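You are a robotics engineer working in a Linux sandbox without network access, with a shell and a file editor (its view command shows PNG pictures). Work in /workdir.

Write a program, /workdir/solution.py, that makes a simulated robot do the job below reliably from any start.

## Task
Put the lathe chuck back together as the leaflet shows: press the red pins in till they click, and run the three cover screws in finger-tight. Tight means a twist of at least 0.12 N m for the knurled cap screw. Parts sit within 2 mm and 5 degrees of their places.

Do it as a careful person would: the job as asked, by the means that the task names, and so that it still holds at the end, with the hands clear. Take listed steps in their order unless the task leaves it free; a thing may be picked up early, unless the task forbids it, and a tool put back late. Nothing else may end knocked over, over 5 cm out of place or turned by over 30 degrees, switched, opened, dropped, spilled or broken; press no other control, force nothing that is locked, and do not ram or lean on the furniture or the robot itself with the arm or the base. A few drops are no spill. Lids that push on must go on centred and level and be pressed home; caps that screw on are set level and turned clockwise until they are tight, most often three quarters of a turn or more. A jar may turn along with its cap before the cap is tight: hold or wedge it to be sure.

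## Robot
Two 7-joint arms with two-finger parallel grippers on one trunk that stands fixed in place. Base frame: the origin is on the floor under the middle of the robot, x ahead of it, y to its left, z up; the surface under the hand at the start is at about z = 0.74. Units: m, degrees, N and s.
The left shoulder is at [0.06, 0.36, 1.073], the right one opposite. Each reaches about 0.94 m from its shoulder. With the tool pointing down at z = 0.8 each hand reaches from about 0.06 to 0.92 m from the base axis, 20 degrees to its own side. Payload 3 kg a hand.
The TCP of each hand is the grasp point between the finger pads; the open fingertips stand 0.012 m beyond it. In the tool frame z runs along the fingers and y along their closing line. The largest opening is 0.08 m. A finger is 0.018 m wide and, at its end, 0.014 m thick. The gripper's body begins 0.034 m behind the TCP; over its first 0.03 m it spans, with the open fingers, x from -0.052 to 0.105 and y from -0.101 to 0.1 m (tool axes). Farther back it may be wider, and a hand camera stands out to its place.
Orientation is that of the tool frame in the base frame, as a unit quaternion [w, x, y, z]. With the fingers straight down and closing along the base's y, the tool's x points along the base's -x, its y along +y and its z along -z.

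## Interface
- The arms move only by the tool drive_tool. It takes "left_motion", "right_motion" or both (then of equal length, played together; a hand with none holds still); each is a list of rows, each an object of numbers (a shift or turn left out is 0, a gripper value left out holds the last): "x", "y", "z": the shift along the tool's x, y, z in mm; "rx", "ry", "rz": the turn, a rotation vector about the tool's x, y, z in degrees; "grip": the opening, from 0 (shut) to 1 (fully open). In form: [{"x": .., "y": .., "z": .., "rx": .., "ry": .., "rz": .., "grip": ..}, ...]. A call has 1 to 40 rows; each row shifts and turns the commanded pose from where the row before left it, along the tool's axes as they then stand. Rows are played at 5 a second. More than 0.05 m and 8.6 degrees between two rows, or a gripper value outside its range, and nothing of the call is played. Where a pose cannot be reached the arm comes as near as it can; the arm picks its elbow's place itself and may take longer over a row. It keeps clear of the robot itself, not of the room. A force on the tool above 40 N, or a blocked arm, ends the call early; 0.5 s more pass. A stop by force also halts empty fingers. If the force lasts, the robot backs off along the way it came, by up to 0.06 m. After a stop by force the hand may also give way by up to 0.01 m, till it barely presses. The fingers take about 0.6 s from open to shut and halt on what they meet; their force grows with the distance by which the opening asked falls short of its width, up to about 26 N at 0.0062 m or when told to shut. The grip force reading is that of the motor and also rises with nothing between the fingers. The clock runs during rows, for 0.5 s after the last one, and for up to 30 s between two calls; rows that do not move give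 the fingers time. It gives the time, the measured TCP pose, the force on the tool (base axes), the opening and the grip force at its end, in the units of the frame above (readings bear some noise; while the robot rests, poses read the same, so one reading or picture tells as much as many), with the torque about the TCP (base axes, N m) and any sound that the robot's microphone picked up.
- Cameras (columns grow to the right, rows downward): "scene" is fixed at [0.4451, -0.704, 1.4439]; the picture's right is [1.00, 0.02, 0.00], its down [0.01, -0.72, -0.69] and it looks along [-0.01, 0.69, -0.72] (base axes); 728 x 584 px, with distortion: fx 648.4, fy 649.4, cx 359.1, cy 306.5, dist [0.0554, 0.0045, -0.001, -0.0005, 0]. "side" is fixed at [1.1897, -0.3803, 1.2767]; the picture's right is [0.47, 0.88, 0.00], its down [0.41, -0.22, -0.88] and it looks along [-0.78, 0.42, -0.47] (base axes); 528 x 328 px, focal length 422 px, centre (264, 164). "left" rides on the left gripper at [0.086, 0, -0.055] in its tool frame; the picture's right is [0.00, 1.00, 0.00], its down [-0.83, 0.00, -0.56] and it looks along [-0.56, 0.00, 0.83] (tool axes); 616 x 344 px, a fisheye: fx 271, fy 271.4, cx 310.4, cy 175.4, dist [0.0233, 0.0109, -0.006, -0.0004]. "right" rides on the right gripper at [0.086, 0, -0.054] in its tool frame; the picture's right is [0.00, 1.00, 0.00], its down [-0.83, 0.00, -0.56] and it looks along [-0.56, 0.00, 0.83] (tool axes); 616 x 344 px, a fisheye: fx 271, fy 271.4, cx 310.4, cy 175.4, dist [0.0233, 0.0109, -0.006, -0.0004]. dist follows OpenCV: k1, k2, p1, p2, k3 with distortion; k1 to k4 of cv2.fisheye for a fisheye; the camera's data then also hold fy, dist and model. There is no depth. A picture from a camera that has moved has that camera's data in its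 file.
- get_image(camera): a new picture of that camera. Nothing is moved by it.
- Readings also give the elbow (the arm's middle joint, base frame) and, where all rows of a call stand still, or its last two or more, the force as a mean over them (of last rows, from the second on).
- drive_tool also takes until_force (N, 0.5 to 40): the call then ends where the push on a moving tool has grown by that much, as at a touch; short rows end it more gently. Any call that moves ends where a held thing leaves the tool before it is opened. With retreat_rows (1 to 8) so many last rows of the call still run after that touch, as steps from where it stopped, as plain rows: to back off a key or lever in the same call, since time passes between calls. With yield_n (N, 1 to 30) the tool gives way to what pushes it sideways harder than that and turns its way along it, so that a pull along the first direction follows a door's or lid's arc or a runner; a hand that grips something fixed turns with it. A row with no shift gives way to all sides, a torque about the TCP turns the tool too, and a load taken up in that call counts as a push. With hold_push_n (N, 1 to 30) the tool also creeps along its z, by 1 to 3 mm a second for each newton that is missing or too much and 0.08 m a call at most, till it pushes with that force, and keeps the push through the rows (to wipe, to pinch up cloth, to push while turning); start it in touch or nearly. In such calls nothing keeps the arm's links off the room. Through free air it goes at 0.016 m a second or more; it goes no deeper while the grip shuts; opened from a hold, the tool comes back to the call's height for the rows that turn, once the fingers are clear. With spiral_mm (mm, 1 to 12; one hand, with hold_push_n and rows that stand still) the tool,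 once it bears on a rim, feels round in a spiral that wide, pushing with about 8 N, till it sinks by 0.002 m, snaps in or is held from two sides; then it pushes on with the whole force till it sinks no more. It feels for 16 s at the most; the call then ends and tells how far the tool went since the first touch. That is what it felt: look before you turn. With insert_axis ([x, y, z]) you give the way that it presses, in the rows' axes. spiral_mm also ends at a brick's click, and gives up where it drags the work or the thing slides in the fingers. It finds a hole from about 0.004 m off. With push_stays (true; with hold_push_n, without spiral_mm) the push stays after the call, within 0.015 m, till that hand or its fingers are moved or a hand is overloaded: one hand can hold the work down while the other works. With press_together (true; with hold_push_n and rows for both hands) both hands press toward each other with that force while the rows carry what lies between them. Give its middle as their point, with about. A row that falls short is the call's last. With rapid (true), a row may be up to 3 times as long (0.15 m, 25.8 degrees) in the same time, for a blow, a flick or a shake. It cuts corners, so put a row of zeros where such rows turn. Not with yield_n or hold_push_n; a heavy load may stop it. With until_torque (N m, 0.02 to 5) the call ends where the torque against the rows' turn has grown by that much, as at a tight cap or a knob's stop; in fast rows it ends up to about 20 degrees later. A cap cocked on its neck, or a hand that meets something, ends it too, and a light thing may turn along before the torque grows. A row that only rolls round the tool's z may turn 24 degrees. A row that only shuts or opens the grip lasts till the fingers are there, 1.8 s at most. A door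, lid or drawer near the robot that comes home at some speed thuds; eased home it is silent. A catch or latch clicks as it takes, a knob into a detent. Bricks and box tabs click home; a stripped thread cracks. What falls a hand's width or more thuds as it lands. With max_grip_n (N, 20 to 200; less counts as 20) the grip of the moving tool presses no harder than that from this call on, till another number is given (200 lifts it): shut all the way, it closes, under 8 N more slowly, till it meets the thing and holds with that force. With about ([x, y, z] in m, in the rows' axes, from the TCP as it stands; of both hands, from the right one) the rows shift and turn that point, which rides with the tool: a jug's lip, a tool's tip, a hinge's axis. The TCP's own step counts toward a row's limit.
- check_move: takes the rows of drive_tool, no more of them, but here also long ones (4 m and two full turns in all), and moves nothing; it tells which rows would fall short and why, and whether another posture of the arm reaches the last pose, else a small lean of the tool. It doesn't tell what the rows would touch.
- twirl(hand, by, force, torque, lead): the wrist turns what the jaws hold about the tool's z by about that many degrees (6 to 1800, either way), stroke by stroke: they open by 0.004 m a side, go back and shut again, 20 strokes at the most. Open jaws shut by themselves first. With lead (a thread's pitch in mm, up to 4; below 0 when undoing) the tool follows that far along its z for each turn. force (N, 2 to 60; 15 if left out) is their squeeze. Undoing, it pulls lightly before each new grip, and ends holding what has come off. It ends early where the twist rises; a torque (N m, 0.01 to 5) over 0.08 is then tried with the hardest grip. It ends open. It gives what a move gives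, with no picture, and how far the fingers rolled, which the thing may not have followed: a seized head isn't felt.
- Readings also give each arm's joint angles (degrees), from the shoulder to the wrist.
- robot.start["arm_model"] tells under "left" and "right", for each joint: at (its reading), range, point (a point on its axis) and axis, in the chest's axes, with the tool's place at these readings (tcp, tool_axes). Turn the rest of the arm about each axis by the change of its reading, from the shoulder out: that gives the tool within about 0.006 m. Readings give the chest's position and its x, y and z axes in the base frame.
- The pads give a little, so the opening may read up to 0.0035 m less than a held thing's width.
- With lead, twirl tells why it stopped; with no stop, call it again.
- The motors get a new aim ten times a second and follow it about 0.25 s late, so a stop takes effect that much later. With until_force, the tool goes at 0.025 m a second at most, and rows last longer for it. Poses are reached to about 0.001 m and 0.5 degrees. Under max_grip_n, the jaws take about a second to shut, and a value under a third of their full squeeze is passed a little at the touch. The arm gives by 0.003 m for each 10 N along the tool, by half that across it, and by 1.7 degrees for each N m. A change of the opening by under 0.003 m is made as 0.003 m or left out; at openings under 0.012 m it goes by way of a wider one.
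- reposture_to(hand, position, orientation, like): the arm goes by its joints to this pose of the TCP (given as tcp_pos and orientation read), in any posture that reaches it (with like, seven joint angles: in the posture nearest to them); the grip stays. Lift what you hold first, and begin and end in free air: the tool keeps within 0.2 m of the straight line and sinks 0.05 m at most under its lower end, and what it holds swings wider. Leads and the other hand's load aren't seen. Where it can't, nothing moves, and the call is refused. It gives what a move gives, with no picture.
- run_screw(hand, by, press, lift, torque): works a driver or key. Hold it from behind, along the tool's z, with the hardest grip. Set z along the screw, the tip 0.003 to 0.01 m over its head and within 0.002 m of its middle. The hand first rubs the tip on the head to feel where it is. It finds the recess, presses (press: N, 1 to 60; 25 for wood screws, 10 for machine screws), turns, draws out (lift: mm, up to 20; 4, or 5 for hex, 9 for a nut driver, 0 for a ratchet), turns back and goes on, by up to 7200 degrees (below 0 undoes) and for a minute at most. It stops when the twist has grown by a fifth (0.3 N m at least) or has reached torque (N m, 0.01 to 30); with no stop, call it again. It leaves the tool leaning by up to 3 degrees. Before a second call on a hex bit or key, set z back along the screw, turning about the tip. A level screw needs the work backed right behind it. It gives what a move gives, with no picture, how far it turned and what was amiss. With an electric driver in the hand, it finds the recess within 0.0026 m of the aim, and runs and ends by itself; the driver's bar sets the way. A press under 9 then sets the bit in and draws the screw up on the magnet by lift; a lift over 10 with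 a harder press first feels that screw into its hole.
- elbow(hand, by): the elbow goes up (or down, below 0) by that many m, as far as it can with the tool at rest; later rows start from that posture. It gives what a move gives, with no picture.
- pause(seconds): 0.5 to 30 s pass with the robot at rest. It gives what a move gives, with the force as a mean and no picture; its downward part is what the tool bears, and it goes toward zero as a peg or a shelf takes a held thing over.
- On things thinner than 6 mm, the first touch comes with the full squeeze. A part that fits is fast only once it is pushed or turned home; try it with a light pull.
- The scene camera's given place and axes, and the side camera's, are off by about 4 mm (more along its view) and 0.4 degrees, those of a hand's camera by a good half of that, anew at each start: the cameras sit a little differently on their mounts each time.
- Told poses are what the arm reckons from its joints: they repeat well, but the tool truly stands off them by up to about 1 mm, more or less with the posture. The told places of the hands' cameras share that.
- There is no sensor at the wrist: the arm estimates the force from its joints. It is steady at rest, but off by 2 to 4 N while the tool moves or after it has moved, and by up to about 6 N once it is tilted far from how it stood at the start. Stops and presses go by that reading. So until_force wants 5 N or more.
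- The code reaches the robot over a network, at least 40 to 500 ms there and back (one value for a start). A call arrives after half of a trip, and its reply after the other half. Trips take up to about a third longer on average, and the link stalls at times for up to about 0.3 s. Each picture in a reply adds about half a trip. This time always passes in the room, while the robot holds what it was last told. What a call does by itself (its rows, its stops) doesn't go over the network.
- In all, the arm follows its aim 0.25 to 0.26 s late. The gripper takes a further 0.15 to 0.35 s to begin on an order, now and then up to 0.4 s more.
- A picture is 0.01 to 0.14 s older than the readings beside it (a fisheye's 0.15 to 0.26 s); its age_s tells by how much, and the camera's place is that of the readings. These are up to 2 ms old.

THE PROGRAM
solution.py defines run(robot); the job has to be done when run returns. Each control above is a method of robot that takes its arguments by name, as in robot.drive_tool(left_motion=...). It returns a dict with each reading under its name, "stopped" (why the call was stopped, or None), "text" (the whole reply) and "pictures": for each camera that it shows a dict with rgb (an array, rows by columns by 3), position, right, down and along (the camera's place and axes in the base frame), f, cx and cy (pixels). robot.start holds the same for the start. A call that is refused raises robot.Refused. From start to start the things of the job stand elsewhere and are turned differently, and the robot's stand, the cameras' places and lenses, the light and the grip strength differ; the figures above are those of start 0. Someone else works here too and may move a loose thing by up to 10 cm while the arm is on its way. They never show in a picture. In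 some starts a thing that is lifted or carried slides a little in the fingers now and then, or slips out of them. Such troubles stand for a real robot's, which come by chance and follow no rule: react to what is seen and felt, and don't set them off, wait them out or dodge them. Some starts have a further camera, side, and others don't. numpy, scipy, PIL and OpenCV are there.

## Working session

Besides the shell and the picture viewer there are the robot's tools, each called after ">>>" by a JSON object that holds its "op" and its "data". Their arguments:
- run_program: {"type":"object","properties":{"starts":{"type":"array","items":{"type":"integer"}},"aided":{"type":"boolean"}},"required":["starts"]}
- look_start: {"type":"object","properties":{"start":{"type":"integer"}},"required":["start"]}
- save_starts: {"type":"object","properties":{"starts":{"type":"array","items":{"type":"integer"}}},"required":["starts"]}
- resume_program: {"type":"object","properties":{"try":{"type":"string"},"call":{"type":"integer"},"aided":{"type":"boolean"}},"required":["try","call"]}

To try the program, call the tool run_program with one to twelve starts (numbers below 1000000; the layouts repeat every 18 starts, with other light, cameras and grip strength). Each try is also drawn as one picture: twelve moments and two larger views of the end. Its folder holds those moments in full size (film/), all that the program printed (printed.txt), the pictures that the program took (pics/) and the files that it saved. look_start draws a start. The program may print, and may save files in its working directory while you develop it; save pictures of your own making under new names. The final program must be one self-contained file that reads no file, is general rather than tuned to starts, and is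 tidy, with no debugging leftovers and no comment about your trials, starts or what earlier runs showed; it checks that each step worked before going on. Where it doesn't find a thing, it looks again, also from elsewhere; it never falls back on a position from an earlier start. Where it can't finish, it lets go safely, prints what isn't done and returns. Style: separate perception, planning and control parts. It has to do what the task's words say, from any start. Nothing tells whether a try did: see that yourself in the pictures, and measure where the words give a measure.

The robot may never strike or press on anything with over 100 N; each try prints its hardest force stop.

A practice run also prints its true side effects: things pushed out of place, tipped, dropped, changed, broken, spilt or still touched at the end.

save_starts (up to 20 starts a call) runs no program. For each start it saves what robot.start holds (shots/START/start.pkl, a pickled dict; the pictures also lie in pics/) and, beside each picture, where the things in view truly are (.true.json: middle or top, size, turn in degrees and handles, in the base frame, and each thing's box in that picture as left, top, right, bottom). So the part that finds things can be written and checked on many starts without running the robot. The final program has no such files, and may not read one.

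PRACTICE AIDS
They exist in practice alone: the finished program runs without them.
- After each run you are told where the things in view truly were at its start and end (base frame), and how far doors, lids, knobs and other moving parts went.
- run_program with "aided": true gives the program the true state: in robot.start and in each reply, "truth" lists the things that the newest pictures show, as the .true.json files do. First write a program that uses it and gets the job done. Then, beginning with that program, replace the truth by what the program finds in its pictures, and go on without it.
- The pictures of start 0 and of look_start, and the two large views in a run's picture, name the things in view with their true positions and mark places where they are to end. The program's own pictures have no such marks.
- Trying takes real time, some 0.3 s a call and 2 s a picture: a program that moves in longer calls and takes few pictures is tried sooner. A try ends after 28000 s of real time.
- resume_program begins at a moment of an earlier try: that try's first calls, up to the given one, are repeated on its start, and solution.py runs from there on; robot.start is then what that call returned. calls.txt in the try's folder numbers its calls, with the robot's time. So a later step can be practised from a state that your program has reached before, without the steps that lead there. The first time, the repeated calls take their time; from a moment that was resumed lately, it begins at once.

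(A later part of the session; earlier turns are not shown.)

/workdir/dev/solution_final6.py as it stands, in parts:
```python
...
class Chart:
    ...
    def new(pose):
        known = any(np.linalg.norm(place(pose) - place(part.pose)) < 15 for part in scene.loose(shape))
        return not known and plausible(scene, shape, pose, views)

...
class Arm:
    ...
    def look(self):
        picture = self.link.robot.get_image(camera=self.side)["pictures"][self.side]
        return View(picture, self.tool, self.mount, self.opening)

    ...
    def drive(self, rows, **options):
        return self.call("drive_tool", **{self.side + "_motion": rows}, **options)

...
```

View /workdir/runs/051_start25214/film.png

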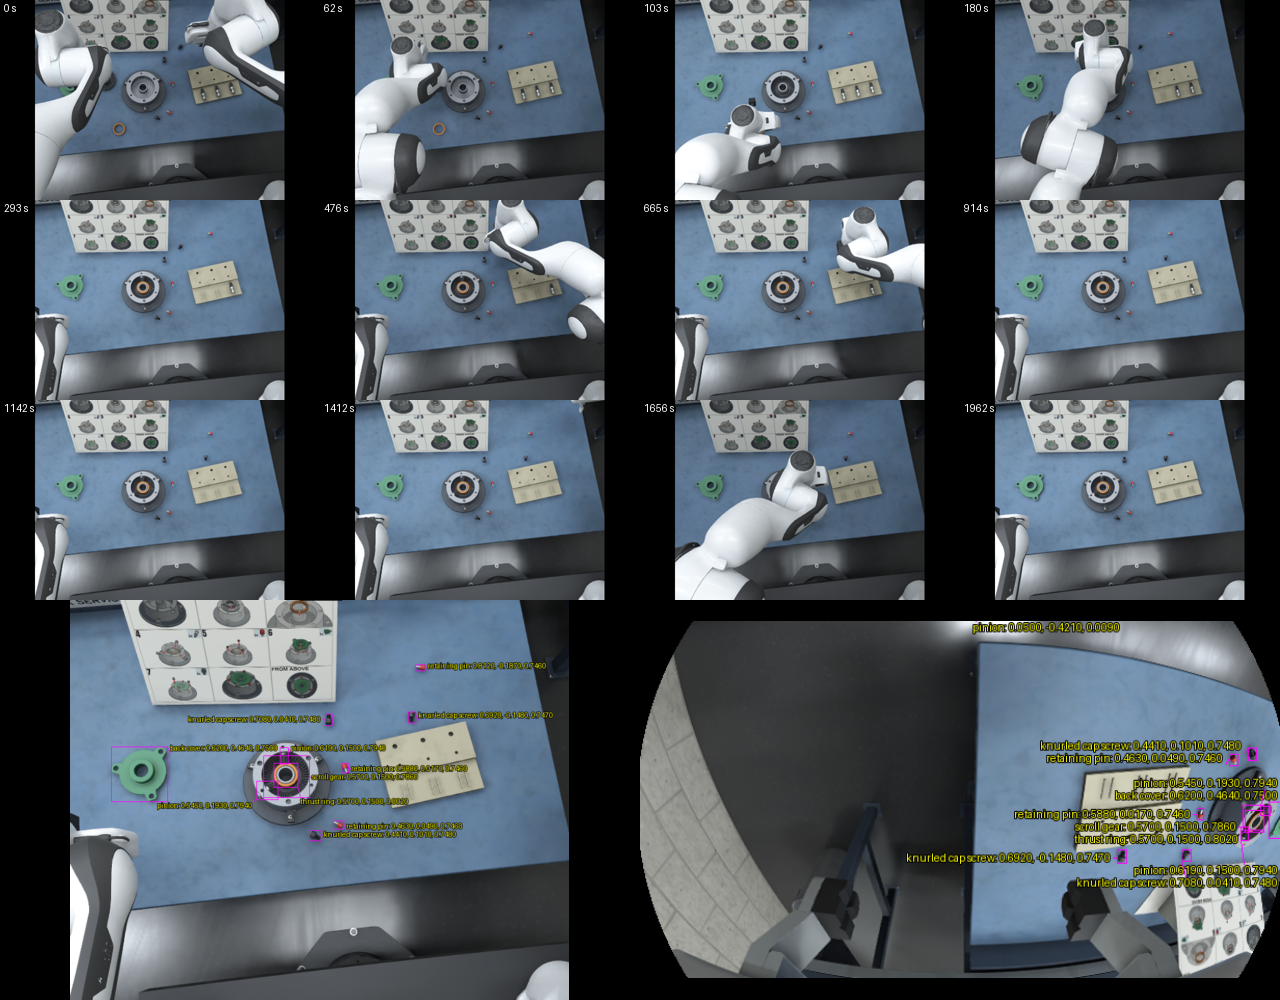

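View /workdir/runs/051_start25206/film.png

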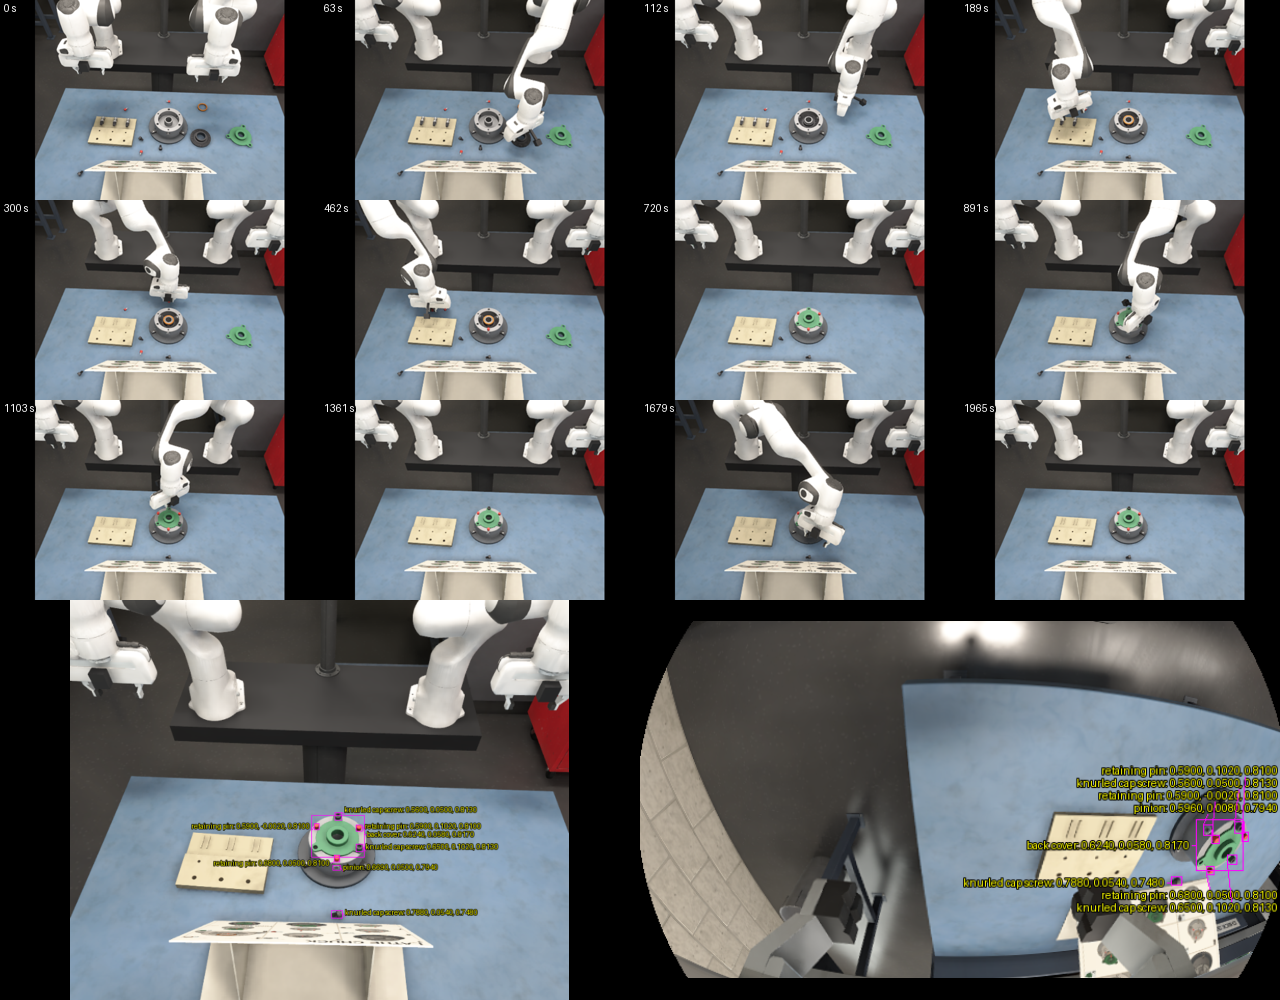

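```bash
cd /workdir && sed -n 60,216p src/g_grasps.py
```

```text
        return {COVER: PIN_ANGLES, PINION: (0, -7, 7, -13, 13)}.get(self.shape, tuple(range(0, 360, 30)))


def pinch(point, yaw, pitch):
    """Tool poses whose fingertips reach down to the point and no lower, however they lean."""
    corner = 5 * np.abs(np.sin(np.radians(pitch)))
    return downward(point + vector(z=corner), yaw, pitch) @ shift(x=4 * np.sign(pitch), z=-FINGERTIP)


def astride(shape):
    """The tool's pose, in the frame of a rod that lies flat, with which the rod is taken to be put in: a pinion by
    its outer collar, a pin or screw by its shank with the head left free."""
    above, along = (8.6, PINION_GRIP) if shape is PINION else (FINGERTIP + 1.2 - shape.radius, PAD_HALF + 2)
    return frame(np.stack([Z, Y, -X], 1), vector(above, 0, along))


def direct_grips(part):
    """Grips from which the part can go on to its seat. A disc is taken by its hub."""
    shape = part.shape
    if isinstance(shape, Disc):
        yaw, pitch = combinations(np.arange(0, 360, 15), (0, 15, 30, -15))
        return [Grips(part.pose @ pinch((shape.grip_height - FINGERTIP) * Z, yaw, pitch), shape.width,
                      shape.width + spare, cost + np.abs(pitch) / 8 + (shape is COVER) * np.abs(wrap(yaw, 120)) / 30)
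                for spare, cost in ((20, 0), (8, 1.5))]
    if shape is PINION:
        roll, flip = combinations((0, -7, 7, -13, 13), (0, 180))
        tools = part.pose @ turn(Z, roll) @ shift(np.abs(roll) / 8) @ astride(shape) @ turn(Z, flip)
        return [Grips(tools, shape.width, shape.width + 12, np.abs(roll) / 4)]
    if abs(90 - angle_between(axis_of(part.pose), Z)) > 5:
        return []
    return [Grips((part.pose @ astride(shape))[None], shape.shank, shape.shank + spare, np.array([cost]))
            for spare, cost in ((12, 0), (6, 1))]


def rough_grips(part, turns, width=None):
    """Grips that can only move a rod to where it lies better, with the hand turned from its axis by these angles.
    They aim to have the rod deep between the pads and near their middle."""
    shape = part.shape
    turned, pitch, sideways, outward = combinations(turns, (-22, -11, 0, 6, 12, 18, 25, 34, 45), (-5.5, 0, 5.5),
                                                    (5.5, 7, 8.5, 9.8))
    bearing = yaw_of(part.pose, 2) + turned
    along = shape.head + (shape.middle - shape.head) * np.abs(heading(turned)[:, 1]) * np.hypot(*axis_of(part.pose)[:2])
    aim, across = apply(part.pose, along[:, None] * Z), heading(bearing + 90)
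    reach = ((apply(part.pose, shape.skin) - aim[:, None]) * across[:, None]).sum(-1)
    aim += across * (reach.max(1) + reach.min(1))[:, None] / 2
    tools = downward(aim, bearing, pitch) @ shift(x=-sideways, z=-outward)
    cost = np.abs(pitch) / 25 + outward / 2 + np.abs(sideways) / 5 + np.ptp(reach, axis=1) / 4
    return [Grips(tools, width, np.ptp(reach, axis=1).max() + spare, cost + 8 / spare) for spare in (10, 5)]


def ring_grips(part):
    """Grips that can only move the ring to where it lies better: on its wall where that is highest, or across it."""
    spokes = part.pose @ upright(RING.middle * Z, np.arange(0, 360, 10))
    spokes = spokes[(np.abs(axis_of(spokes, 1) @ Z) < 0.12) & (axis_of(spokes, 0) @ Z > -0.12)]
    index, flip, pitch, depth = combinations(range(len(spokes)), (0, 180), (-36, -18, 0, 18, 36), (4, 7, 10))
    yaw, deep, cost = yaw_of(spokes[index], 1) + flip, shift(z=depth - FINGERTIP), np.abs(pitch) / 25 - depth / 3
    wall = apply(spokes[index], (RING.r.min() + RING.r.max()) / 2 * X)
    return [Grips(downward(wall, yaw, pitch / 2) @ deep, None, 20, cost),
            Grips(downward(part.centre, yaw + 90, pitch) @ deep, RING.width, RING.width + 10, cost)]


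def grip_choices(part):
    """Kinds of grips, from the best to the last resort, and whether they are direct."""
    yield True, direct_grips(part)
    if part.shape is RING:
        yield False, ring_grips(part)
    if isinstance(part.shape, Rod):
        rise = abs(90 - angle_between(axis_of(part.pose), Z))
        square = rough_grips(part, range(0, 360, 30) if rise > 70 else (0, 180, 12, -12, 168, 192), part.shape.width)
        yield False, square + (rough_grips(part, (90, 270)) if rise < 25 and part.shape is not PINION else [])
        yield False, rough_grips(part, [turned for turned in range(0, 360, 15) if turned % 180])


def lowering(load, opening):
    """The tool's pitch, and its height over the table, at which its load rests best there; and how ill it rests."""
    shape, held = load
    pitch = np.arange(-45, 46)
    tools, (points, keep) = downward(np.zeros(3), 0, pitch), hand_balls(opening, load)
    needed = keep - apply(tools, points)[..., 2]
    height, drop = needed.max(1), needed.max(1) - needed[:, keep == 0].max(1)
    lean = angle_between(axis_of(tools @ held), Z)
    cost = drop + (lean if isinstance(shape, Disc) else np.abs(lean - 89.5)) / 8 + np.abs(pitch) / 60
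    return pitch[cost.argmin()], height[cost.argmin()], cost.min()


def approach_costs(planner, arm, tools, opening, ignore=(), height=HOVER):
    """The cost of each tool pose, if it can also be reached straight down from that height."""
    cost = planner.costs(arm, tools, opening, ignore, wish=4)[0]
    for share in (0.35, 1):
        kept = np.flatnonzero(np.isfinite(cost))
        cost[kept] += 0.1 * planner.costs(arm, raised(tools[kept], share * height), opening, ignore)[0]
    return cost


def placing_costs(planner, arm, seat, helds, ignore=(), slack=0.0):
    """The cost of putting in a part held in each of these ways, for each roll with which it may go in,
    if the fingers may end short by `slack`."""
    def tools(short):
        return (seat.pose(planner.scene.chuck, short) @ turn(Z, seat.rolls) @ inverse(helds)[:, None]).reshape(-1, 4, 4)

    cost = planner.costs(arm, tools(seat.let_go + slack), seat.shape.width, ignore, wish=0.5)[0]
    cost += approach_costs(planner, arm, tools(seat.entry), seat.release_opening, ignore)
    return (cost / 2 + angle_between(axis_of(tools(0)), -Z) / 10).reshape(len(helds), -1)


def misses(scene, tools):
    """How often the fingers have got no hold in about these poses."""
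    return sum(((np.linalg.norm(place(tools) - place(missed), axis=1) < 4)
                & (angle_between(axis_of(tools, 0), axis_of(missed, 0)) < 9) for missed in scene.misses),
               np.zeros(len(tools), int))


def plan_grasp(planner, arms, part, seat):
    """The best grasp from which the part can go on to its seat, or failing that, one that can move it."""
    for direct, families in grip_choices(part):
        options = []
        for rank, arm in enumerate(arms):
            for grips in families:
                cost = grips.cost + approach_costs(planner, arm, grips.tools, grips.opening, [part]) + 0.7 * rank
                cost += np.array([0, 3, np.inf])[np.minimum(misses(planner.scene, grips.tools), 2)]
                best = [i for i in np.argsort(cost)[:12 if direct else 60] if np.isfinite(cost[i])]
                helds = inverse(grips.tools[best]) @ part.pose
                if not direct:
                    cost[best] += [lowering((part.shape, held), grips.opening)[2] for held in helds]
                elif best and part.shape not in (PIN, SCREW):
                    cost[best] += placing_costs(planner, arm, seat, helds, [part]).min(1)
                options += [(cost[i], Grasp(arm, grips.tools[i], grips.width, grips.opening, direct))
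                            for i in best if np.isfinite(cost[i])]
        if options:
            return min(options, key=lambda option: option[0])[1]
    raise Setback("no hand can get at the %s" % part.shape.name)


def plan_set_down(planner, arm):
    """A tool pose that lays the load on a free piece of the table, where it is easy to take again."""
    (shape, held), opening = arm.load, min(arm.opening + 8, FULL_OPENING)
    pitch, height, _ = lowering(arm.load, opening)
    spots, chosen_spots = planner.scene.free_table, []
    remoteness = (level_distance(spots, place(arm.tool)) + 2 * level_distance(spots, vector(540, 250 * arm.sign))
                  + 1e3 * (planner.scene.clearance(spots + 8 * Z) < min(shape.radius + 40, 58))
                  + 4 * np.maximum(200 - level_distance(spots, place(planner.scene.chuck)), 0)
                  + 10 * sum(np.maximum(440 - level_distance(spots, shoulder), 0) for shoulder in planner.shoulders))
    while len(chosen_spots) < 12 and len(spots):
        chosen_spots.append(spots[remoteness.argmin()])
        remoteness = remoteness + 1e4 * (level_distance(spots, chosen_spots[-1]) < 50)
    rank, yaw = combinations(range(len(chosen_spots)), range(0, 360, 30))
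    tools = downward(np.reshape(chosen_spots, (-1, 3))[rank] + (height + 0.2) * Z, yaw, pitch)
    cost = approach_costs(planner, arm, tools, opening) + rank / 3
    if isinstance(shape, Rod):
        rest = lying(place(tools @ held) * [1, 1, 0] + (TABLE + shape.radius) * Z, yaw_of(tools @ held, 2))
        cost += sum(np.minimum(planner.costs(arm, rest @ turn(X, swing) @ astride(shape), 30, wish=20)[0], 8)
                    for swing in (-20, 0, 20)) / 3
    if not np.isfinite(cost).any():
        raise Setback("there is no free place to lay the %s down" % shape.name)
    return tools[cost.argmin()]
```

```bash
cd /workdir && ls runs/051_start25206/pics | grep png | sort -n | tail -150 | head -60 | tr '\n' ' '; cat > dev/sheet.py <<'E'
import sys
from PIL import Image, ImageDraw
def sheet(folder, names, out, cols=3):
    ims=[Image.open(f'{folder}/pics/{n}.png').convert('RGB') for n in names]
    w,h=ims[0].size
    S=Image.new('RGB',(w*cols,h*((len(ims)+cols-1)//cols)))
    for i,(n,im) in enumerate(zip(names,ims)):
        ImageDraw.Draw(im).text((5,5),n,fill=(255,255,0))
        S.paste(im.resize((w,h)),((i%cols)*w,(i//cols)*h))
    S.save(out)
if __name__=='__main__': sheet(sys.argv[1],sys.argv[3:],sys.argv[2])
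E
python dev/sheet.py runs/051_start25214 dev/s1.png 124_right 126_right 130_right 141_left 148_right 150_right
```

```text
419_left.png 426_left.png 436_left.png 438_left.png 443_right.png 445_right.png 448_left.png 450_left.png 453_right.png 455_right.png 457_right.png 460_right.png 463_right.png 476_right.png 478_right.png 482_right.png 492_left.png 503_left.png 574_right.png 576_right.png 581_left.png 583_left.png 586_right.png 588_right.png 590_right.png 593_right.png 596_right.png 609_right.png 611_right.png 614_right.png 624_left.png 635_left.png 704_right.png 706_right.png 710_left.png 712_left.png 715_right.png 717_right.png 719_right.png 721_right.png 724_left.png 726_left.png 730_right.png 732_right.png 734_right.png 736_right.png 739_left.png 741_left.png 744_right.png 746_right.png 748_right.png 750_right.png 753_left.png 755_left.png 759_right.png 761_right.png 764_left.png 766_left.png 768_left.png 770_left.png 
```

View /workdir/dev/s1.png

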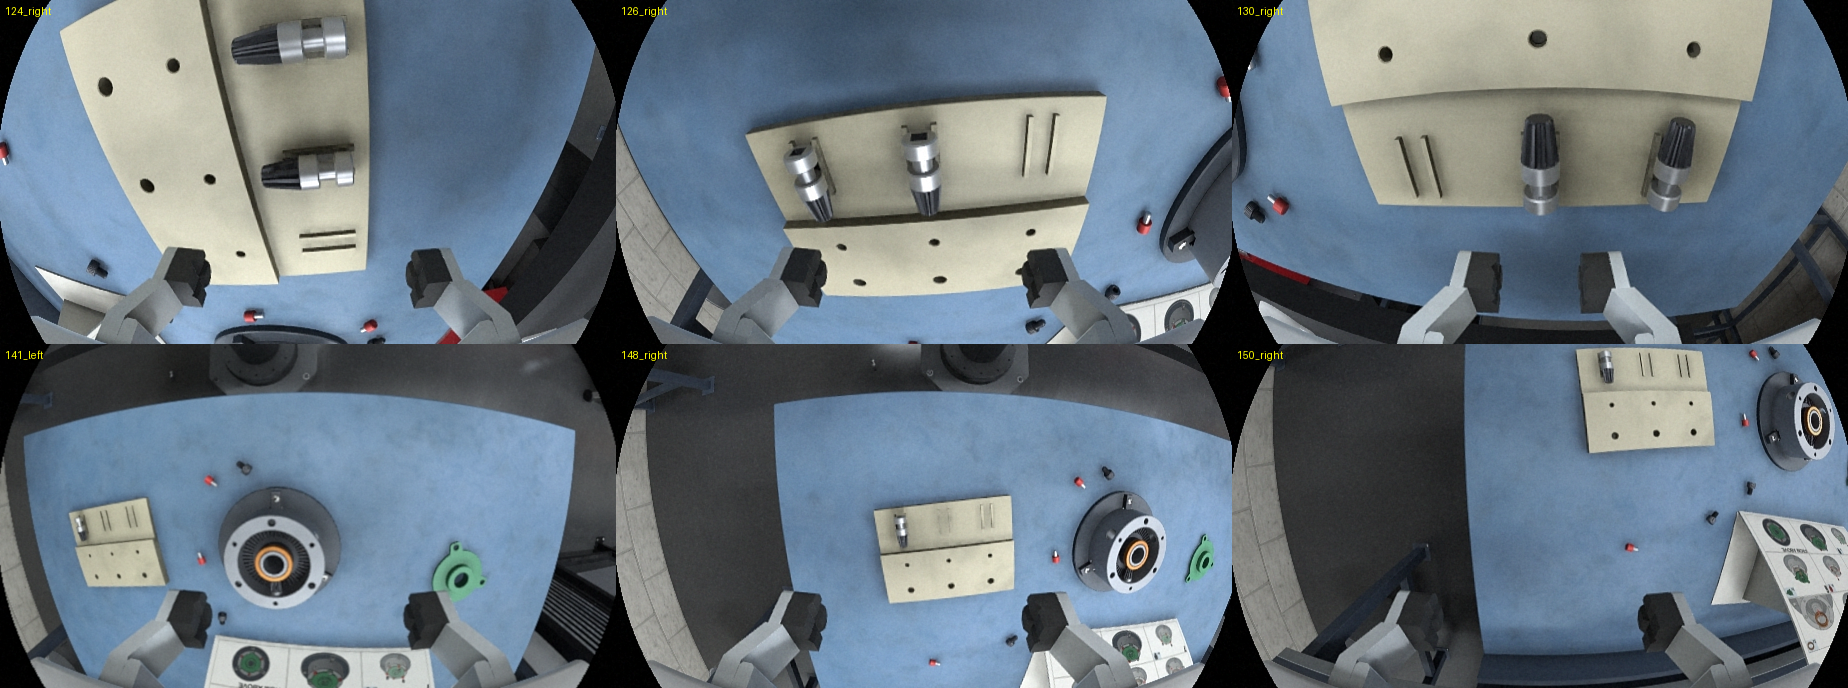

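```bash
cd /workdir && python dev/sheet.py runs/051_start25206 dev/s1.png 436_left 438_left 443_right 445_right 448_left 450_left 704_right 706_right 710_left 712_left 724_left 726_left
```

```text
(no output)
```

View /workdir/dev/s1.png

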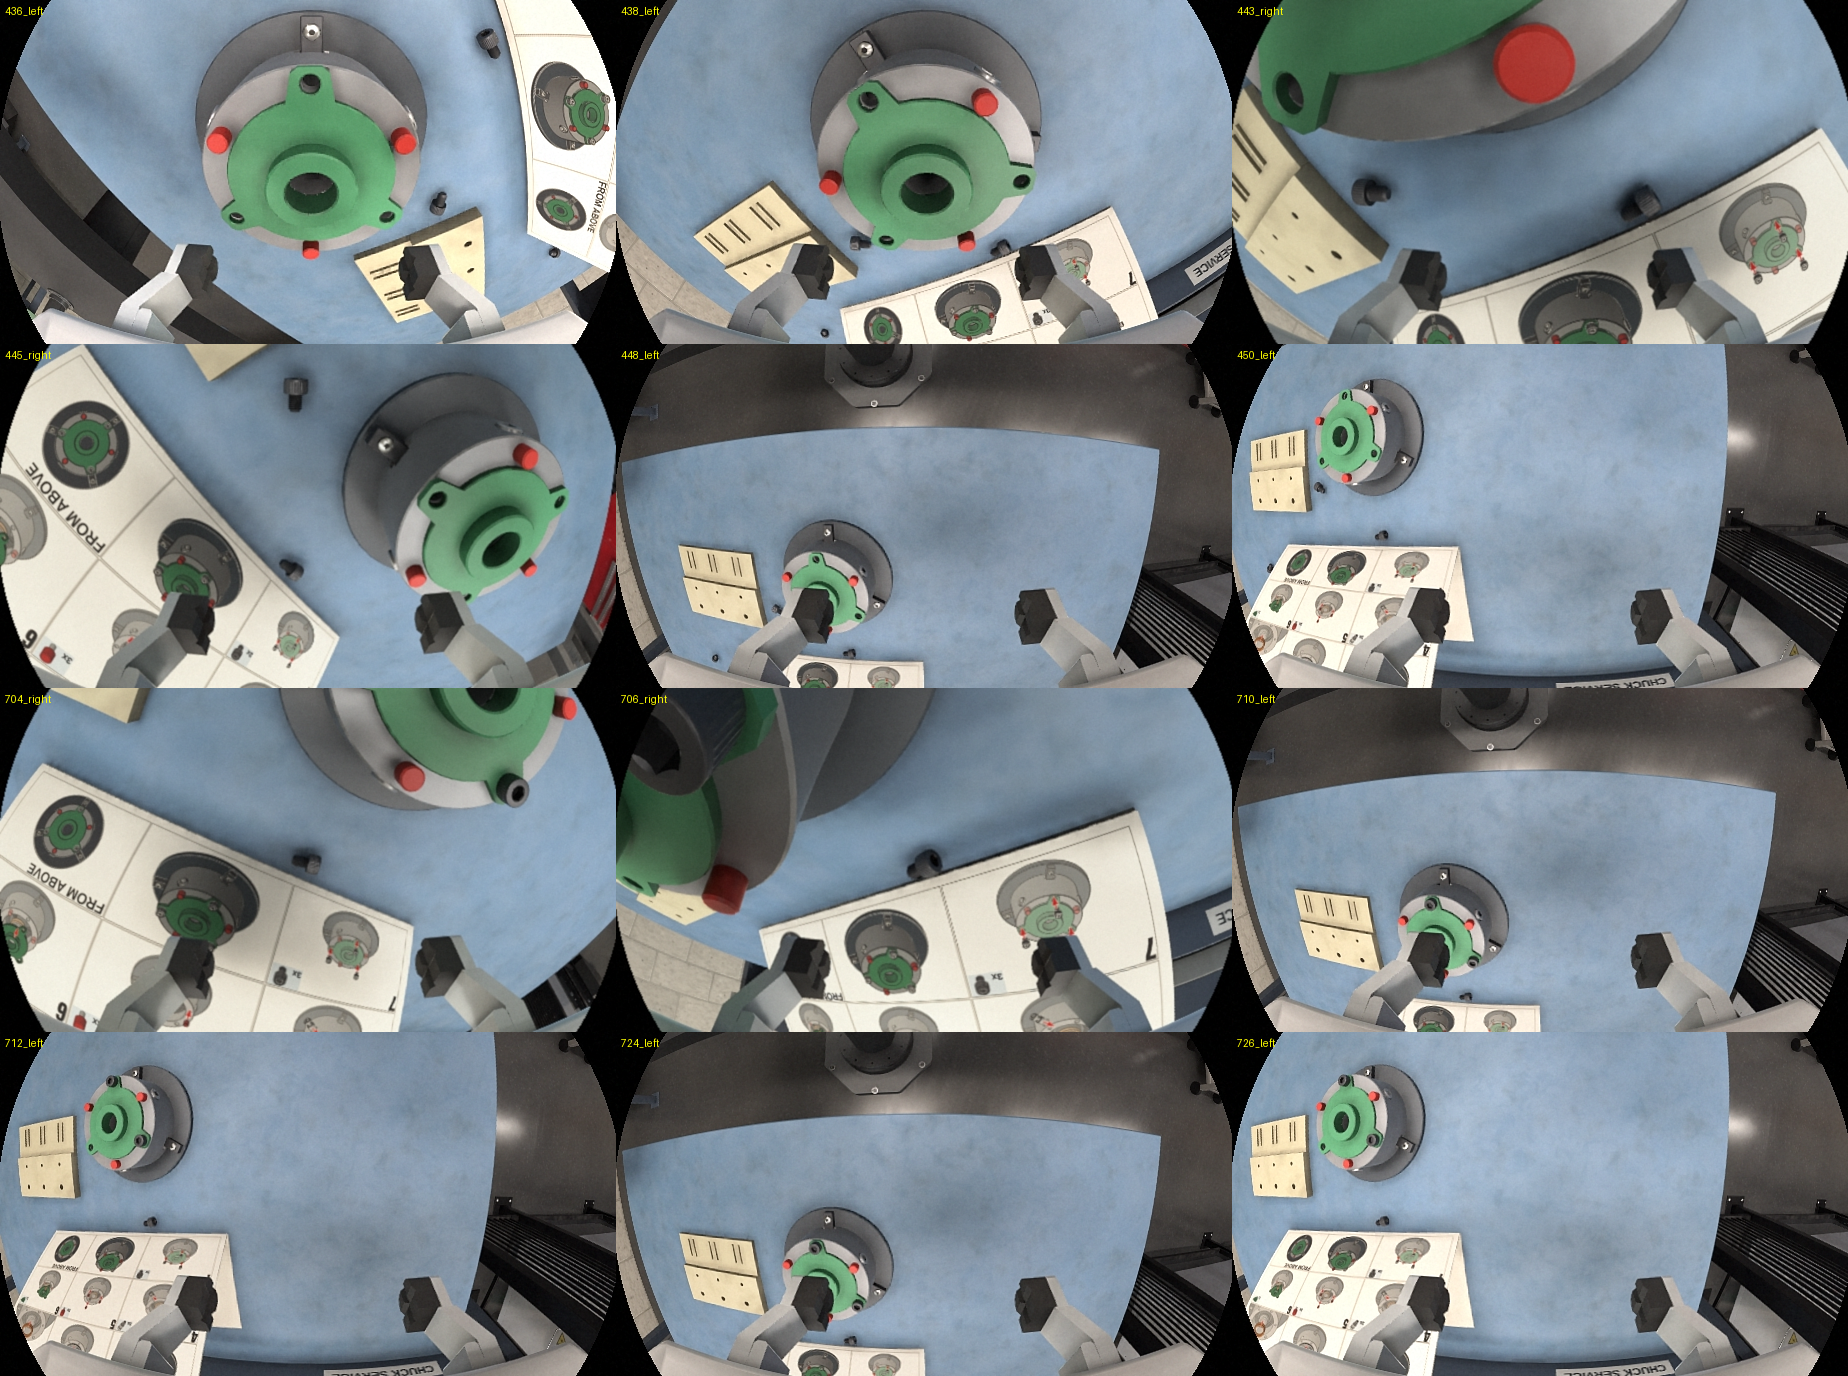

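```bash
cd /workdir && sed -n 1,135p src/d_scene.py
```

```text
# ======================================================================================================
# Perception: what stands where on the table
# ======================================================================================================

class Part:
    """A part of the job, where it was last seen, and whether it has been put in its place."""

    def __init__(self, shape, pose, fitted=False):
        self.shape, self.pose, self.fitted = shape, pose, fitted

    @property
    def centre(self):
        return apply(self.pose, self.shape.middle * Z)


class Scene:
    """The chuck (from the middle of its rim), the parts block, the leaflet and the parts."""

    def __init__(self):
        self.chuck = self.block = self.leaflet = self.free_table = None
        self.back_wall = 900.0  # the x beyond which the bench's back and its shelves stand
        self.parts = []
        self.dismissed = []  # (shape, place) where a close look found no such part
        self.troubles = []  # places where fetching a part went wrong
        self.misses = []  # tool poses in which the fingers got no hold

    def loose(self, shape):
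        return [part for part in self.parts if part.shape is shape and not part.fitted]

    def trouble_with(self, part):
        return sum(level_distance(part.centre, spot) < 20 for spot in self.troubles)

    def easiest(self, shape):
        """The loose part of this kind that has given the least trouble and lies nearest to the chuck."""
        return min(self.loose(shape),
                   key=lambda part: (self.trouble_with(part), level_distance(part.centre, place(self.chuck))))

    def support(self, points):
        """The height of the table, chuck or block under the points."""
        height = np.full(np.shape(points)[:-1], TABLE)
        if self.chuck is not None:
            discs = [part for part in self.parts if part.fitted and isinstance(part.shape, Disc)]
            for part in [Part(CHUCK, self.chuck)] + discs:
                top = part.shape.top_at(level_distance(points, place(part.pose)))
                height = np.maximum(height, part.pose[2, 3] + top)
        if self.block is not None:
            local = apply(inverse(self.block), points)
            over = (np.abs(local[..., :2]) < np.array(BLOCK_SIZE) / 2).all(-1)
            height = np.where(over, TABLE + np.where(local[..., 0] > BLOCK_RISER, *BLOCK_STEPS[::-1]), height)
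        return height

    def clearance(self, points, ignore=()):
        """The distance from each point to the nearest thing that stands on the table, up to about 60 mm.
        Until the table has been seen, the leaflet may stand anywhere on its far side."""
        flat = points.reshape(-1, 3)
        room = np.minimum(self.back_wall - flat[:, 0], 200)
        if self.chuck is None:
            room = np.minimum(room, np.maximum(flat[:, 2] - TABLE - LEAFLET_SIZE[2], 450 - flat[:, 0]))
        for pose, extent, distance in self.obstacles(ignore):
            near = np.flatnonzero((flat[:, 2] < pose[2, 3] + extent + 60)
                                  & (np.abs(flat[:, :2] - place(pose)[:2]) < extent + 60).all(1))
            if len(near):
                room[near] = np.minimum(room[near], distance(apply(inverse(pose), flat[near])))
        return room.reshape(points.shape[:-1])

    def sight(self, eyes, target, ignore=()):
        """How far the line of sight from each eye to the target keeps from the things on the table."""
        line = target + np.linspace(0.06, 0.7, 22)[:, None] * (eyes - target)[..., None, :]
        return self.clearance(line, ignore).min(-1)

    def over_chuck(self, point, margin=0.0):
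        return self.chuck is not None and level_distance(point, place(self.chuck)) < RIM_RADIUS + margin

    def obstacles(self, ignore):
        if self.chuck is not None:
            yield self.chuck, PLATE_RADIUS, chuck_distance
        if self.block is not None:
            yield self.block, BLOCK_SIZE[1], block_distance
        if self.leaflet is not None:
            yield self.leaflet, LEAFLET_SIZE[2], leaflet_distance
        for part in self.parts:
            if part not in ignore:
                yield part.pose, max(part.shape.radius, part.shape.tip), part.shape.distance


def chuck_distance(points):
    clamps = [box_distance(apply(turn(Z, -angle), points), (RIM_RADIUS, -8, PLATE_TOP), (97, 8, PLATE_TOP + 12))
              for angle in SCREW_ANGLES]
    return np.min(clamps + [tube_distance(points, -RIM_HEIGHT, PLATE_TOP, PLATE_RADIUS),
                            tube_distance(points, PLATE_TOP, CAVITY_FLOOR, RIM_RADIUS),
                            tube_distance(points, PLATE_TOP, 0, RIM_RADIUS, CAVITY_RADIUS),
                            tube_distance(points, PLATE_TOP, HUB_TOP, HUB_RADIUS)], 0)


def block_distance(points):
    x, y = np.array(BLOCK_SIZE) / 2
    rails = [box_distance(points, (-69, side - 11, 0), (-38, side + 11, RAIL_HEIGHT)) for side in CRADLE_PLACES]
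    return np.min(rails + [box_distance(points, (-x, -y, 0), (x, y, BLOCK_STEPS[0])),
                           box_distance(points, (BLOCK_RISER, -y, 0), (x, y, BLOCK_STEPS[1]))], 0)


def leaflet_distance(points):
    """The margin shrinks towards the leaflet's foot, so that fingertips may get at a part that lies against it."""
    half, height = LEAFLET_SIZE[0] / 2, LEAFLET_SIZE[2]
    off_face = ((np.abs(points[:, 0]) - half) * height + points[:, 2] * half) / np.hypot(half, height)
    margin = np.interp(points[:, 2], (0, 40), (-4, 2))
    return np.max([off_face, np.abs(points[:, 1]) - LEAFLET_SIZE[1] / 2, points[:, 2] - height], 0) - margin


def hull_mask(view, points):
    mask = np.zeros(view.rgb.shape[:2], np.uint8)
    cv2.fillConvexPoly(mask, cv2.convexHull(view.project(points).round().astype(np.int32)), 1)
    return mask


def hidden_mask(view, scene):
    """Where the fingers, the leaflet and the chuck's body hide the table in a picture."""
    rows, columns = np.indices(view.rgb.shape[:2])
    tip = view.project(apply(view.tool, vector(PAD_HALF, view.opening / 2 - 6, FINGERTIP + 4)))
    mask = ((rows > tip[1]) & (np.abs(columns - view.centre[0]) > tip[0] - view.centre[0])).astype(np.uint8)
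    if scene.chuck is not None:
        rim = (RIM_RADIUS + 3) * heading(np.arange(0, 360, 10))
        mask |= hull_mask(view, apply(scene.chuck, np.vstack([rim + 2 * Z, rim + (PLATE_TOP + 12) * Z])))
    if scene.leaflet is not None:
        depth, width, height = LEAFLET_SIZE
        up, side = combinations(np.linspace(0, 1, 8), (-1, 1))
        for along in np.linspace(-width / 2 + 17, width / 2 - 17, 11):
            mask |= hull_mask(view, apply(scene.leaflet, np.vstack(
                [vector(side * (depth / 2 * (1 - up) + 5), along + end, up * (height + 6)) for end in (-23, 23)])))
    return mask


class Chart:
    """The views laid together as seen from straight above, and how far each cell looks like each kind of surface."""
    CELL = 2.5
```

```bash
cd /workdir && ls runs/051_start25207/pics | grep png | sort -n | tail -62 | tr '\n' ' '; echo; sed -n 520,760p runs/051_start25207/calls.txt | sed -e 's/ s / /' -e 's/drive_tool/d/' -e 's/reposture_to/R/' -e 's/get_image/IMG/' -e 's/check_move/c/' | awk '{ if ($3=="IMG") printf "[%s IMG] ",$1; else printf "%s%.1f ",$3,$2-p; p=$2}'; echo; grep -n "^PIN\b\|^SCREW\b\|^PIN =\|^SCREW =\|EAR_TOP\|^PINION =" src/b_shapes.py; ls -d runs/0[34]*/log.txt | wc -l
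```

```text
451_left.png 458_left.png 468_left.png 470_left.png 475_right.png 479_right.png 482_right.png 496_right.png 498_right.png 501_right.png 511_left.png 513_left.png 524_left.png 536_right.png 541_right.png 544_right.png 556_right.png 558_right.png 561_right.png 572_left.png 582_left.png 604_right.png 607_right.png 612_right.png 626_right.png 628_right.png 631_right.png 640_left.png 642_left.png 665_left.png 667_left.png 670_left.png 680_right.png 695_right.png 697_right.png 760_left.png 762_left.png 765_left.png 774_right.png 785_right.png 861_right.png 863_right.png 867_left.png 870_left.png 873_left.png 876_left.png 880_left.png 891_left.png 893_left.png 896_right.png 898_right.png 901_right.png 905_right.png 910_left.png 914_left.png 917_left.png 930_left.png 932_left.png 935_left.png 945_right.png 947_right.png 960_right.png 
d1183.5 d1.6 d2.1 d2.7 R3.9 c3.9 d5.9 [527 IMG] d1.7 d1.3 d1.4 d1.4 d1.5 d1.5 d5.7 d1.5 d1.6 d1.4 d1.5 c6.9 d7.4 d2.9 d1.7 d2.0 d1.5 R3.1 d1.8 R3.2 [548 IMG] R4.0 d1.9 [551 IMG] d10.9 d2.7 R2.7 d1.5 [556 IMG] d3.0 d2.2 d1.6 d1.4 c1.6 d3.3 d3.0 d1.4 d1.9 d1.8 d1.9 R1.8 [569 IMG] R3.8 [571 IMG] d4.0 R3.2 [574 IMG] d2.7 d2.4 d1.5 d1.6 c1.4 d3.9 R3.7 d2.0 [583 IMG] d2.1 [585 IMG] d2.1 d2.7 d1.6 d1.9 d2.0 d2.7 R3.8 c3.5 d5.9 d1.8 R2.0 d1.5 c5.1 d7.4 d2.6 d1.5 d1.3 d1.8 R3.3 d1.7 R2.9 [607 IMG] R3.8 [609 IMG] d4.0 R4.4 [612 IMG] d3.0 d2.1 d1.5 d1.6 c1.6 d6.3 d1.7 R3.3 d2.1 [622 IMG] d2.1 d2.6 d1.6 d1.5 d2.0 d2.8 R4.4 c7.5 d8.0 d1.7 R3.5 d1.8 R2.5 [636 IMG] R3.7 [638 IMG] d18.8 R2.1 d1.6 d2.5 d1.7 d1.4 d1.5 d1.2 d1.5 d1.4 d1.6 d2.9 d1.5 d3.2 d1.4 d1.3 d1.4 d1.5 d4.2 d1.8 d3.0 d1.5 d3.8 d1.6 d3.1 d1.4 d3.0 d1.6 d3.1 d1.4 d3.1 d1.5 d3.1 d1.6 d3.4 d1.8 d3.1 d1.6 d2.9 d2.3 d1.6 d1.5 d3.2 d1.6 d1.4 d1.6 d3.2 d1.6 d1.3 d1.6 d3.8 d1.5 d1.2 d1.6 d3.8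 d2.0 d1.8 R4.9 d1.8 R2.8 [699 IMG] R3.7 [701 IMG] d4.5 R4.0 [704 IMG] d3.0 d2.1 d1.6 d1.3 c1.5 d6.0 R3.4 d2.0 [713 IMG] d2.0 d2.8 d1.5 d1.6 d2.0 d3.2 R4.6 c2.4 d6.4 [723 IMG] d1.7 d1.4 d2.2 d1.3 d7.1 d1.4 d1.5 d1.6 d2.5 d1.8 d1.3 d1.6 d2.9 d1.6 d1.5 d3.0 d1.5 d3.2 d1.5 d3.0 d1.9 d3.1 d1.6 d2.9 d1.6 d3.0 d1.5 d3.0 d2.0 d3.2 d1.4 d1.6 d2.9 d2.0 d3.2 d1.4 d1.6 
134:BORE_DEPTH, PINION_HOME, EAR_TOP, SCREW_PITCH = 16.0, 72.0, 5.0, 1.5
174:PIN = Rod("red pin", [(-10.7, 0, RED), (-10.7, 5.8, RED), (0, 6.15, RED), (0, 2.85, STEEL), (9.8, 2.85, STEEL),
176:SCREW = Rod("screw", [(-9.9, 0, DARK), (-9.9, 7.95, DARK), (0, 8.1, DARK), (0, 4.65, DARK), (12.8, 4.0, DARK),
179:PINION = Rod("pinion", [(0.3, 0, STEEL), (0.3, 8.8, STEEL), (9, 8.8, STEEL), (9, 4.7, STEEL), (18, 4.7, STEEL),
36
```

```bash
cd /workdir && ls -d runs/0[34]*/log.txt | tr '\n' ' '; f=$(ls runs/038*/log.txt | head -1); grep -n "FIT.*screw" $f | tail -3 | cut -c1-200; n=$(grep -n "FIT.*screw" $f | tail -1 | cut -d: -f1); sed -n "$n,$((n+14))p" $f | cut -c1-220
```

```text
runs/030_start3604/log.txt runs/030_start3608/log.txt runs/031_start3601/log.txt runs/031_start3605/log.txt runs/031_start3607/log.txt runs/031_start3609/log.txt runs/031_start3611/log.txt runs/031_start3613/log.txt runs/031_start3614/log.txt runs/031_start3616/log.txt runs/034_start1/log.txt runs/034_start11/log.txt runs/034_start14/log.txt runs/034_start3/log.txt runs/034_start6/log.txt runs/034_start8/log.txt runs/035_start0/log.txt runs/035_start13/log.txt runs/035_start16/log.txt runs/035_start2/log.txt runs/035_start5/log.txt runs/035_start9/log.txt runs/037_start4/log.txt runs/038_start10801/log.txt runs/038_start10802/log.txt runs/038_start10805/log.txt runs/038_start10813/log.txt runs/038_start1812/log.txt runs/038_start3605/log.txt runs/039_start0/log.txt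 runs/039_start13/log.txt runs/040_start0/log.txt runs/040_start13/log.txt runs/040_start8/log.txt runs/044_start14406/log.txt runs/049_start18004/log.txt 1087:1378.3 FIT502 screw pics [657] at [-0.23 -0.08 17.17] axis [-0. -0.  1.] score 0.11 moved [-0.05 -0.08 -0.53  0.12 -0.07  0.  ]
1088:1378.3 FIT503 screw pics [657] at [-0.16 -0.06 19.89] axis [ 0. -0.  1.] score 0.11 moved [ 0.02 -0.06  0.19  0.1   0.04  0.  ]
1089:1378.3 FIT504 screw pics [657] at [-0.15 -0.05 22.17] axis [ 0. -0.  1.] score 0.12 moved [ 0.03 -0.05  0.47  0.03  0.06  0.  ]
1378.3 FIT504 screw pics [657] at [-0.15 -0.05 22.17] axis [ 0. -0.  1.] score 0.12 moved [ 0.03 -0.05  0.47  0.03  0.06  0.  ]
1379.8  #658 l m2 [598.8  47.9 848.8] F [-0.5  0.   1.8] w 15.3 j7 73  
1381.0  #659 l m2 [599.9  47.4 845.6] F [-0.9  0.5  1.6] w 15.3 j7 73  
1382.9  #660 l m6 [598.9  47.3 834.8] F [-2.4  0.2  4.3] w 14.9 j7 73 _force=8 
1389.8  #661 l m30 [600.7  47.7 833.8] F [ 3.7 -2.8  0. ] w 14.9 j7 -142 torque=0.3 
1391.8  #662 l g [600.6  47.6 833.8] F [-2.6 -0.8  0.8] w 23.1 j7 -142  
1393.1  #663 l m3 [598.5  48.9 848.4] F [-0.8 -0.7 -1.4] w 23.1 j7 -143  
1394.3  #664 l m2 [599.2  48.4 849.2] F [-1.3 -0.5 -1.7] w 23.1 j7 -143  
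1395.4  #665 l g [599.2  48.5 849.2] F [-1.6 -0.6 -1.7] w 0.0 j7 -143  
1397.5  #666 l m12 [600.1  47.8 842.2] F [-1.1 -0.6  0.1] w 0.0 j7 -143 _force=7 STOP7
1399.0  #667 l m7 [600.   47.8 842.1] F [-1.1 -0.6  0.1] w 0.0 j7 -143 _force=7 STOP4
1400.1  #668 l m2 [599.3  48.2 849.1] F [-1.6 -0.2 -1. ] w 0.0 j7 -143  
1400.1 NOTE height 4.68
1401.5  #669 l g [599.2  48.1 849. ] F [-1.6 -0.3 -0.7] w 23.1 j7 -143  
1404.3  #670 l m11 [599.3  48.4 849.2] F [-1.3 -1.2  2.3] w 23.1 j7 73  
```

```bash
cd /workdir && python dev/sheet.py runs/051_start25207 dev/s1.png 511_left 513_left 524_left 536_right 572_left 582_left 604_right 640_left 642_left; sed -n 455,530p runs/051_start25207/calls.txt | sed -e 's/ s / /' -e 's/drive_tool/d/' -e 's/reposture_to/R/' -e 's/get_image/IMG/' -e 's/check_move/c/' | awk '{ if ($3=="IMG") printf "[%s IMG] ",$1; else printf "%s%.1f ",$3,$2-p; p=$2}'; for n in 524 582; do cat runs/051_start25207/pics/${n}_left.json | cut -c1-170; echo; done
```

```text
d1034.0 d2.0 R3.7 d1.9 [459 IMG] d2.0 [461 IMG] d2.1 d2.7 d1.4 d1.5 d2.0 d2.7 R3.8 c3.6 d6.0 [471 IMG] d1.6 d1.4 d2.1 d1.6 d6.3 d1.7 d1.5 d1.4 R3.2 d1.7 R4.1 [483 IMG] d2.7 R5.4 d2.3 [487 IMG] d8.2 R1.8 [490 IMG] d3.0 d2.1 d1.6 d1.5 c3.0 d4.6 d2.9 d2.0 d1.8 d1.5 R1.8 [502 IMG] R3.8 [504 IMG] d3.9 R1.4 [507 IMG] d2.9 d2.2 d1.6 d1.6 c1.4 d4.2 d1.5 R3.5 d2.0 [517 IMG] d2.1 d2.8 d1.5 d1.6 d2.1 d2.7 R3.9 c3.9 d5.9 [527 IMG] d1.7 d1.3 d1.4 {"position": [0.3317, -0.035, 0.9083], "right": [-0.4114, 0.9115, -0.001], "down": [0.7577, 0.3426, 0.5555], "along": [0.5067, 0.2278, -0.8315], "f": 271.0, "cx": 310.4, 

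{"position": [0.3331, -0.0338, 0.9067], "right": [-0.411, 0.9116, 0.0027], "down": [0.7562, 0.3393, 0.5595], "along": [0.5091, 0.232, -0.8288], "f": 271.0, "cx": 310.4, "
```

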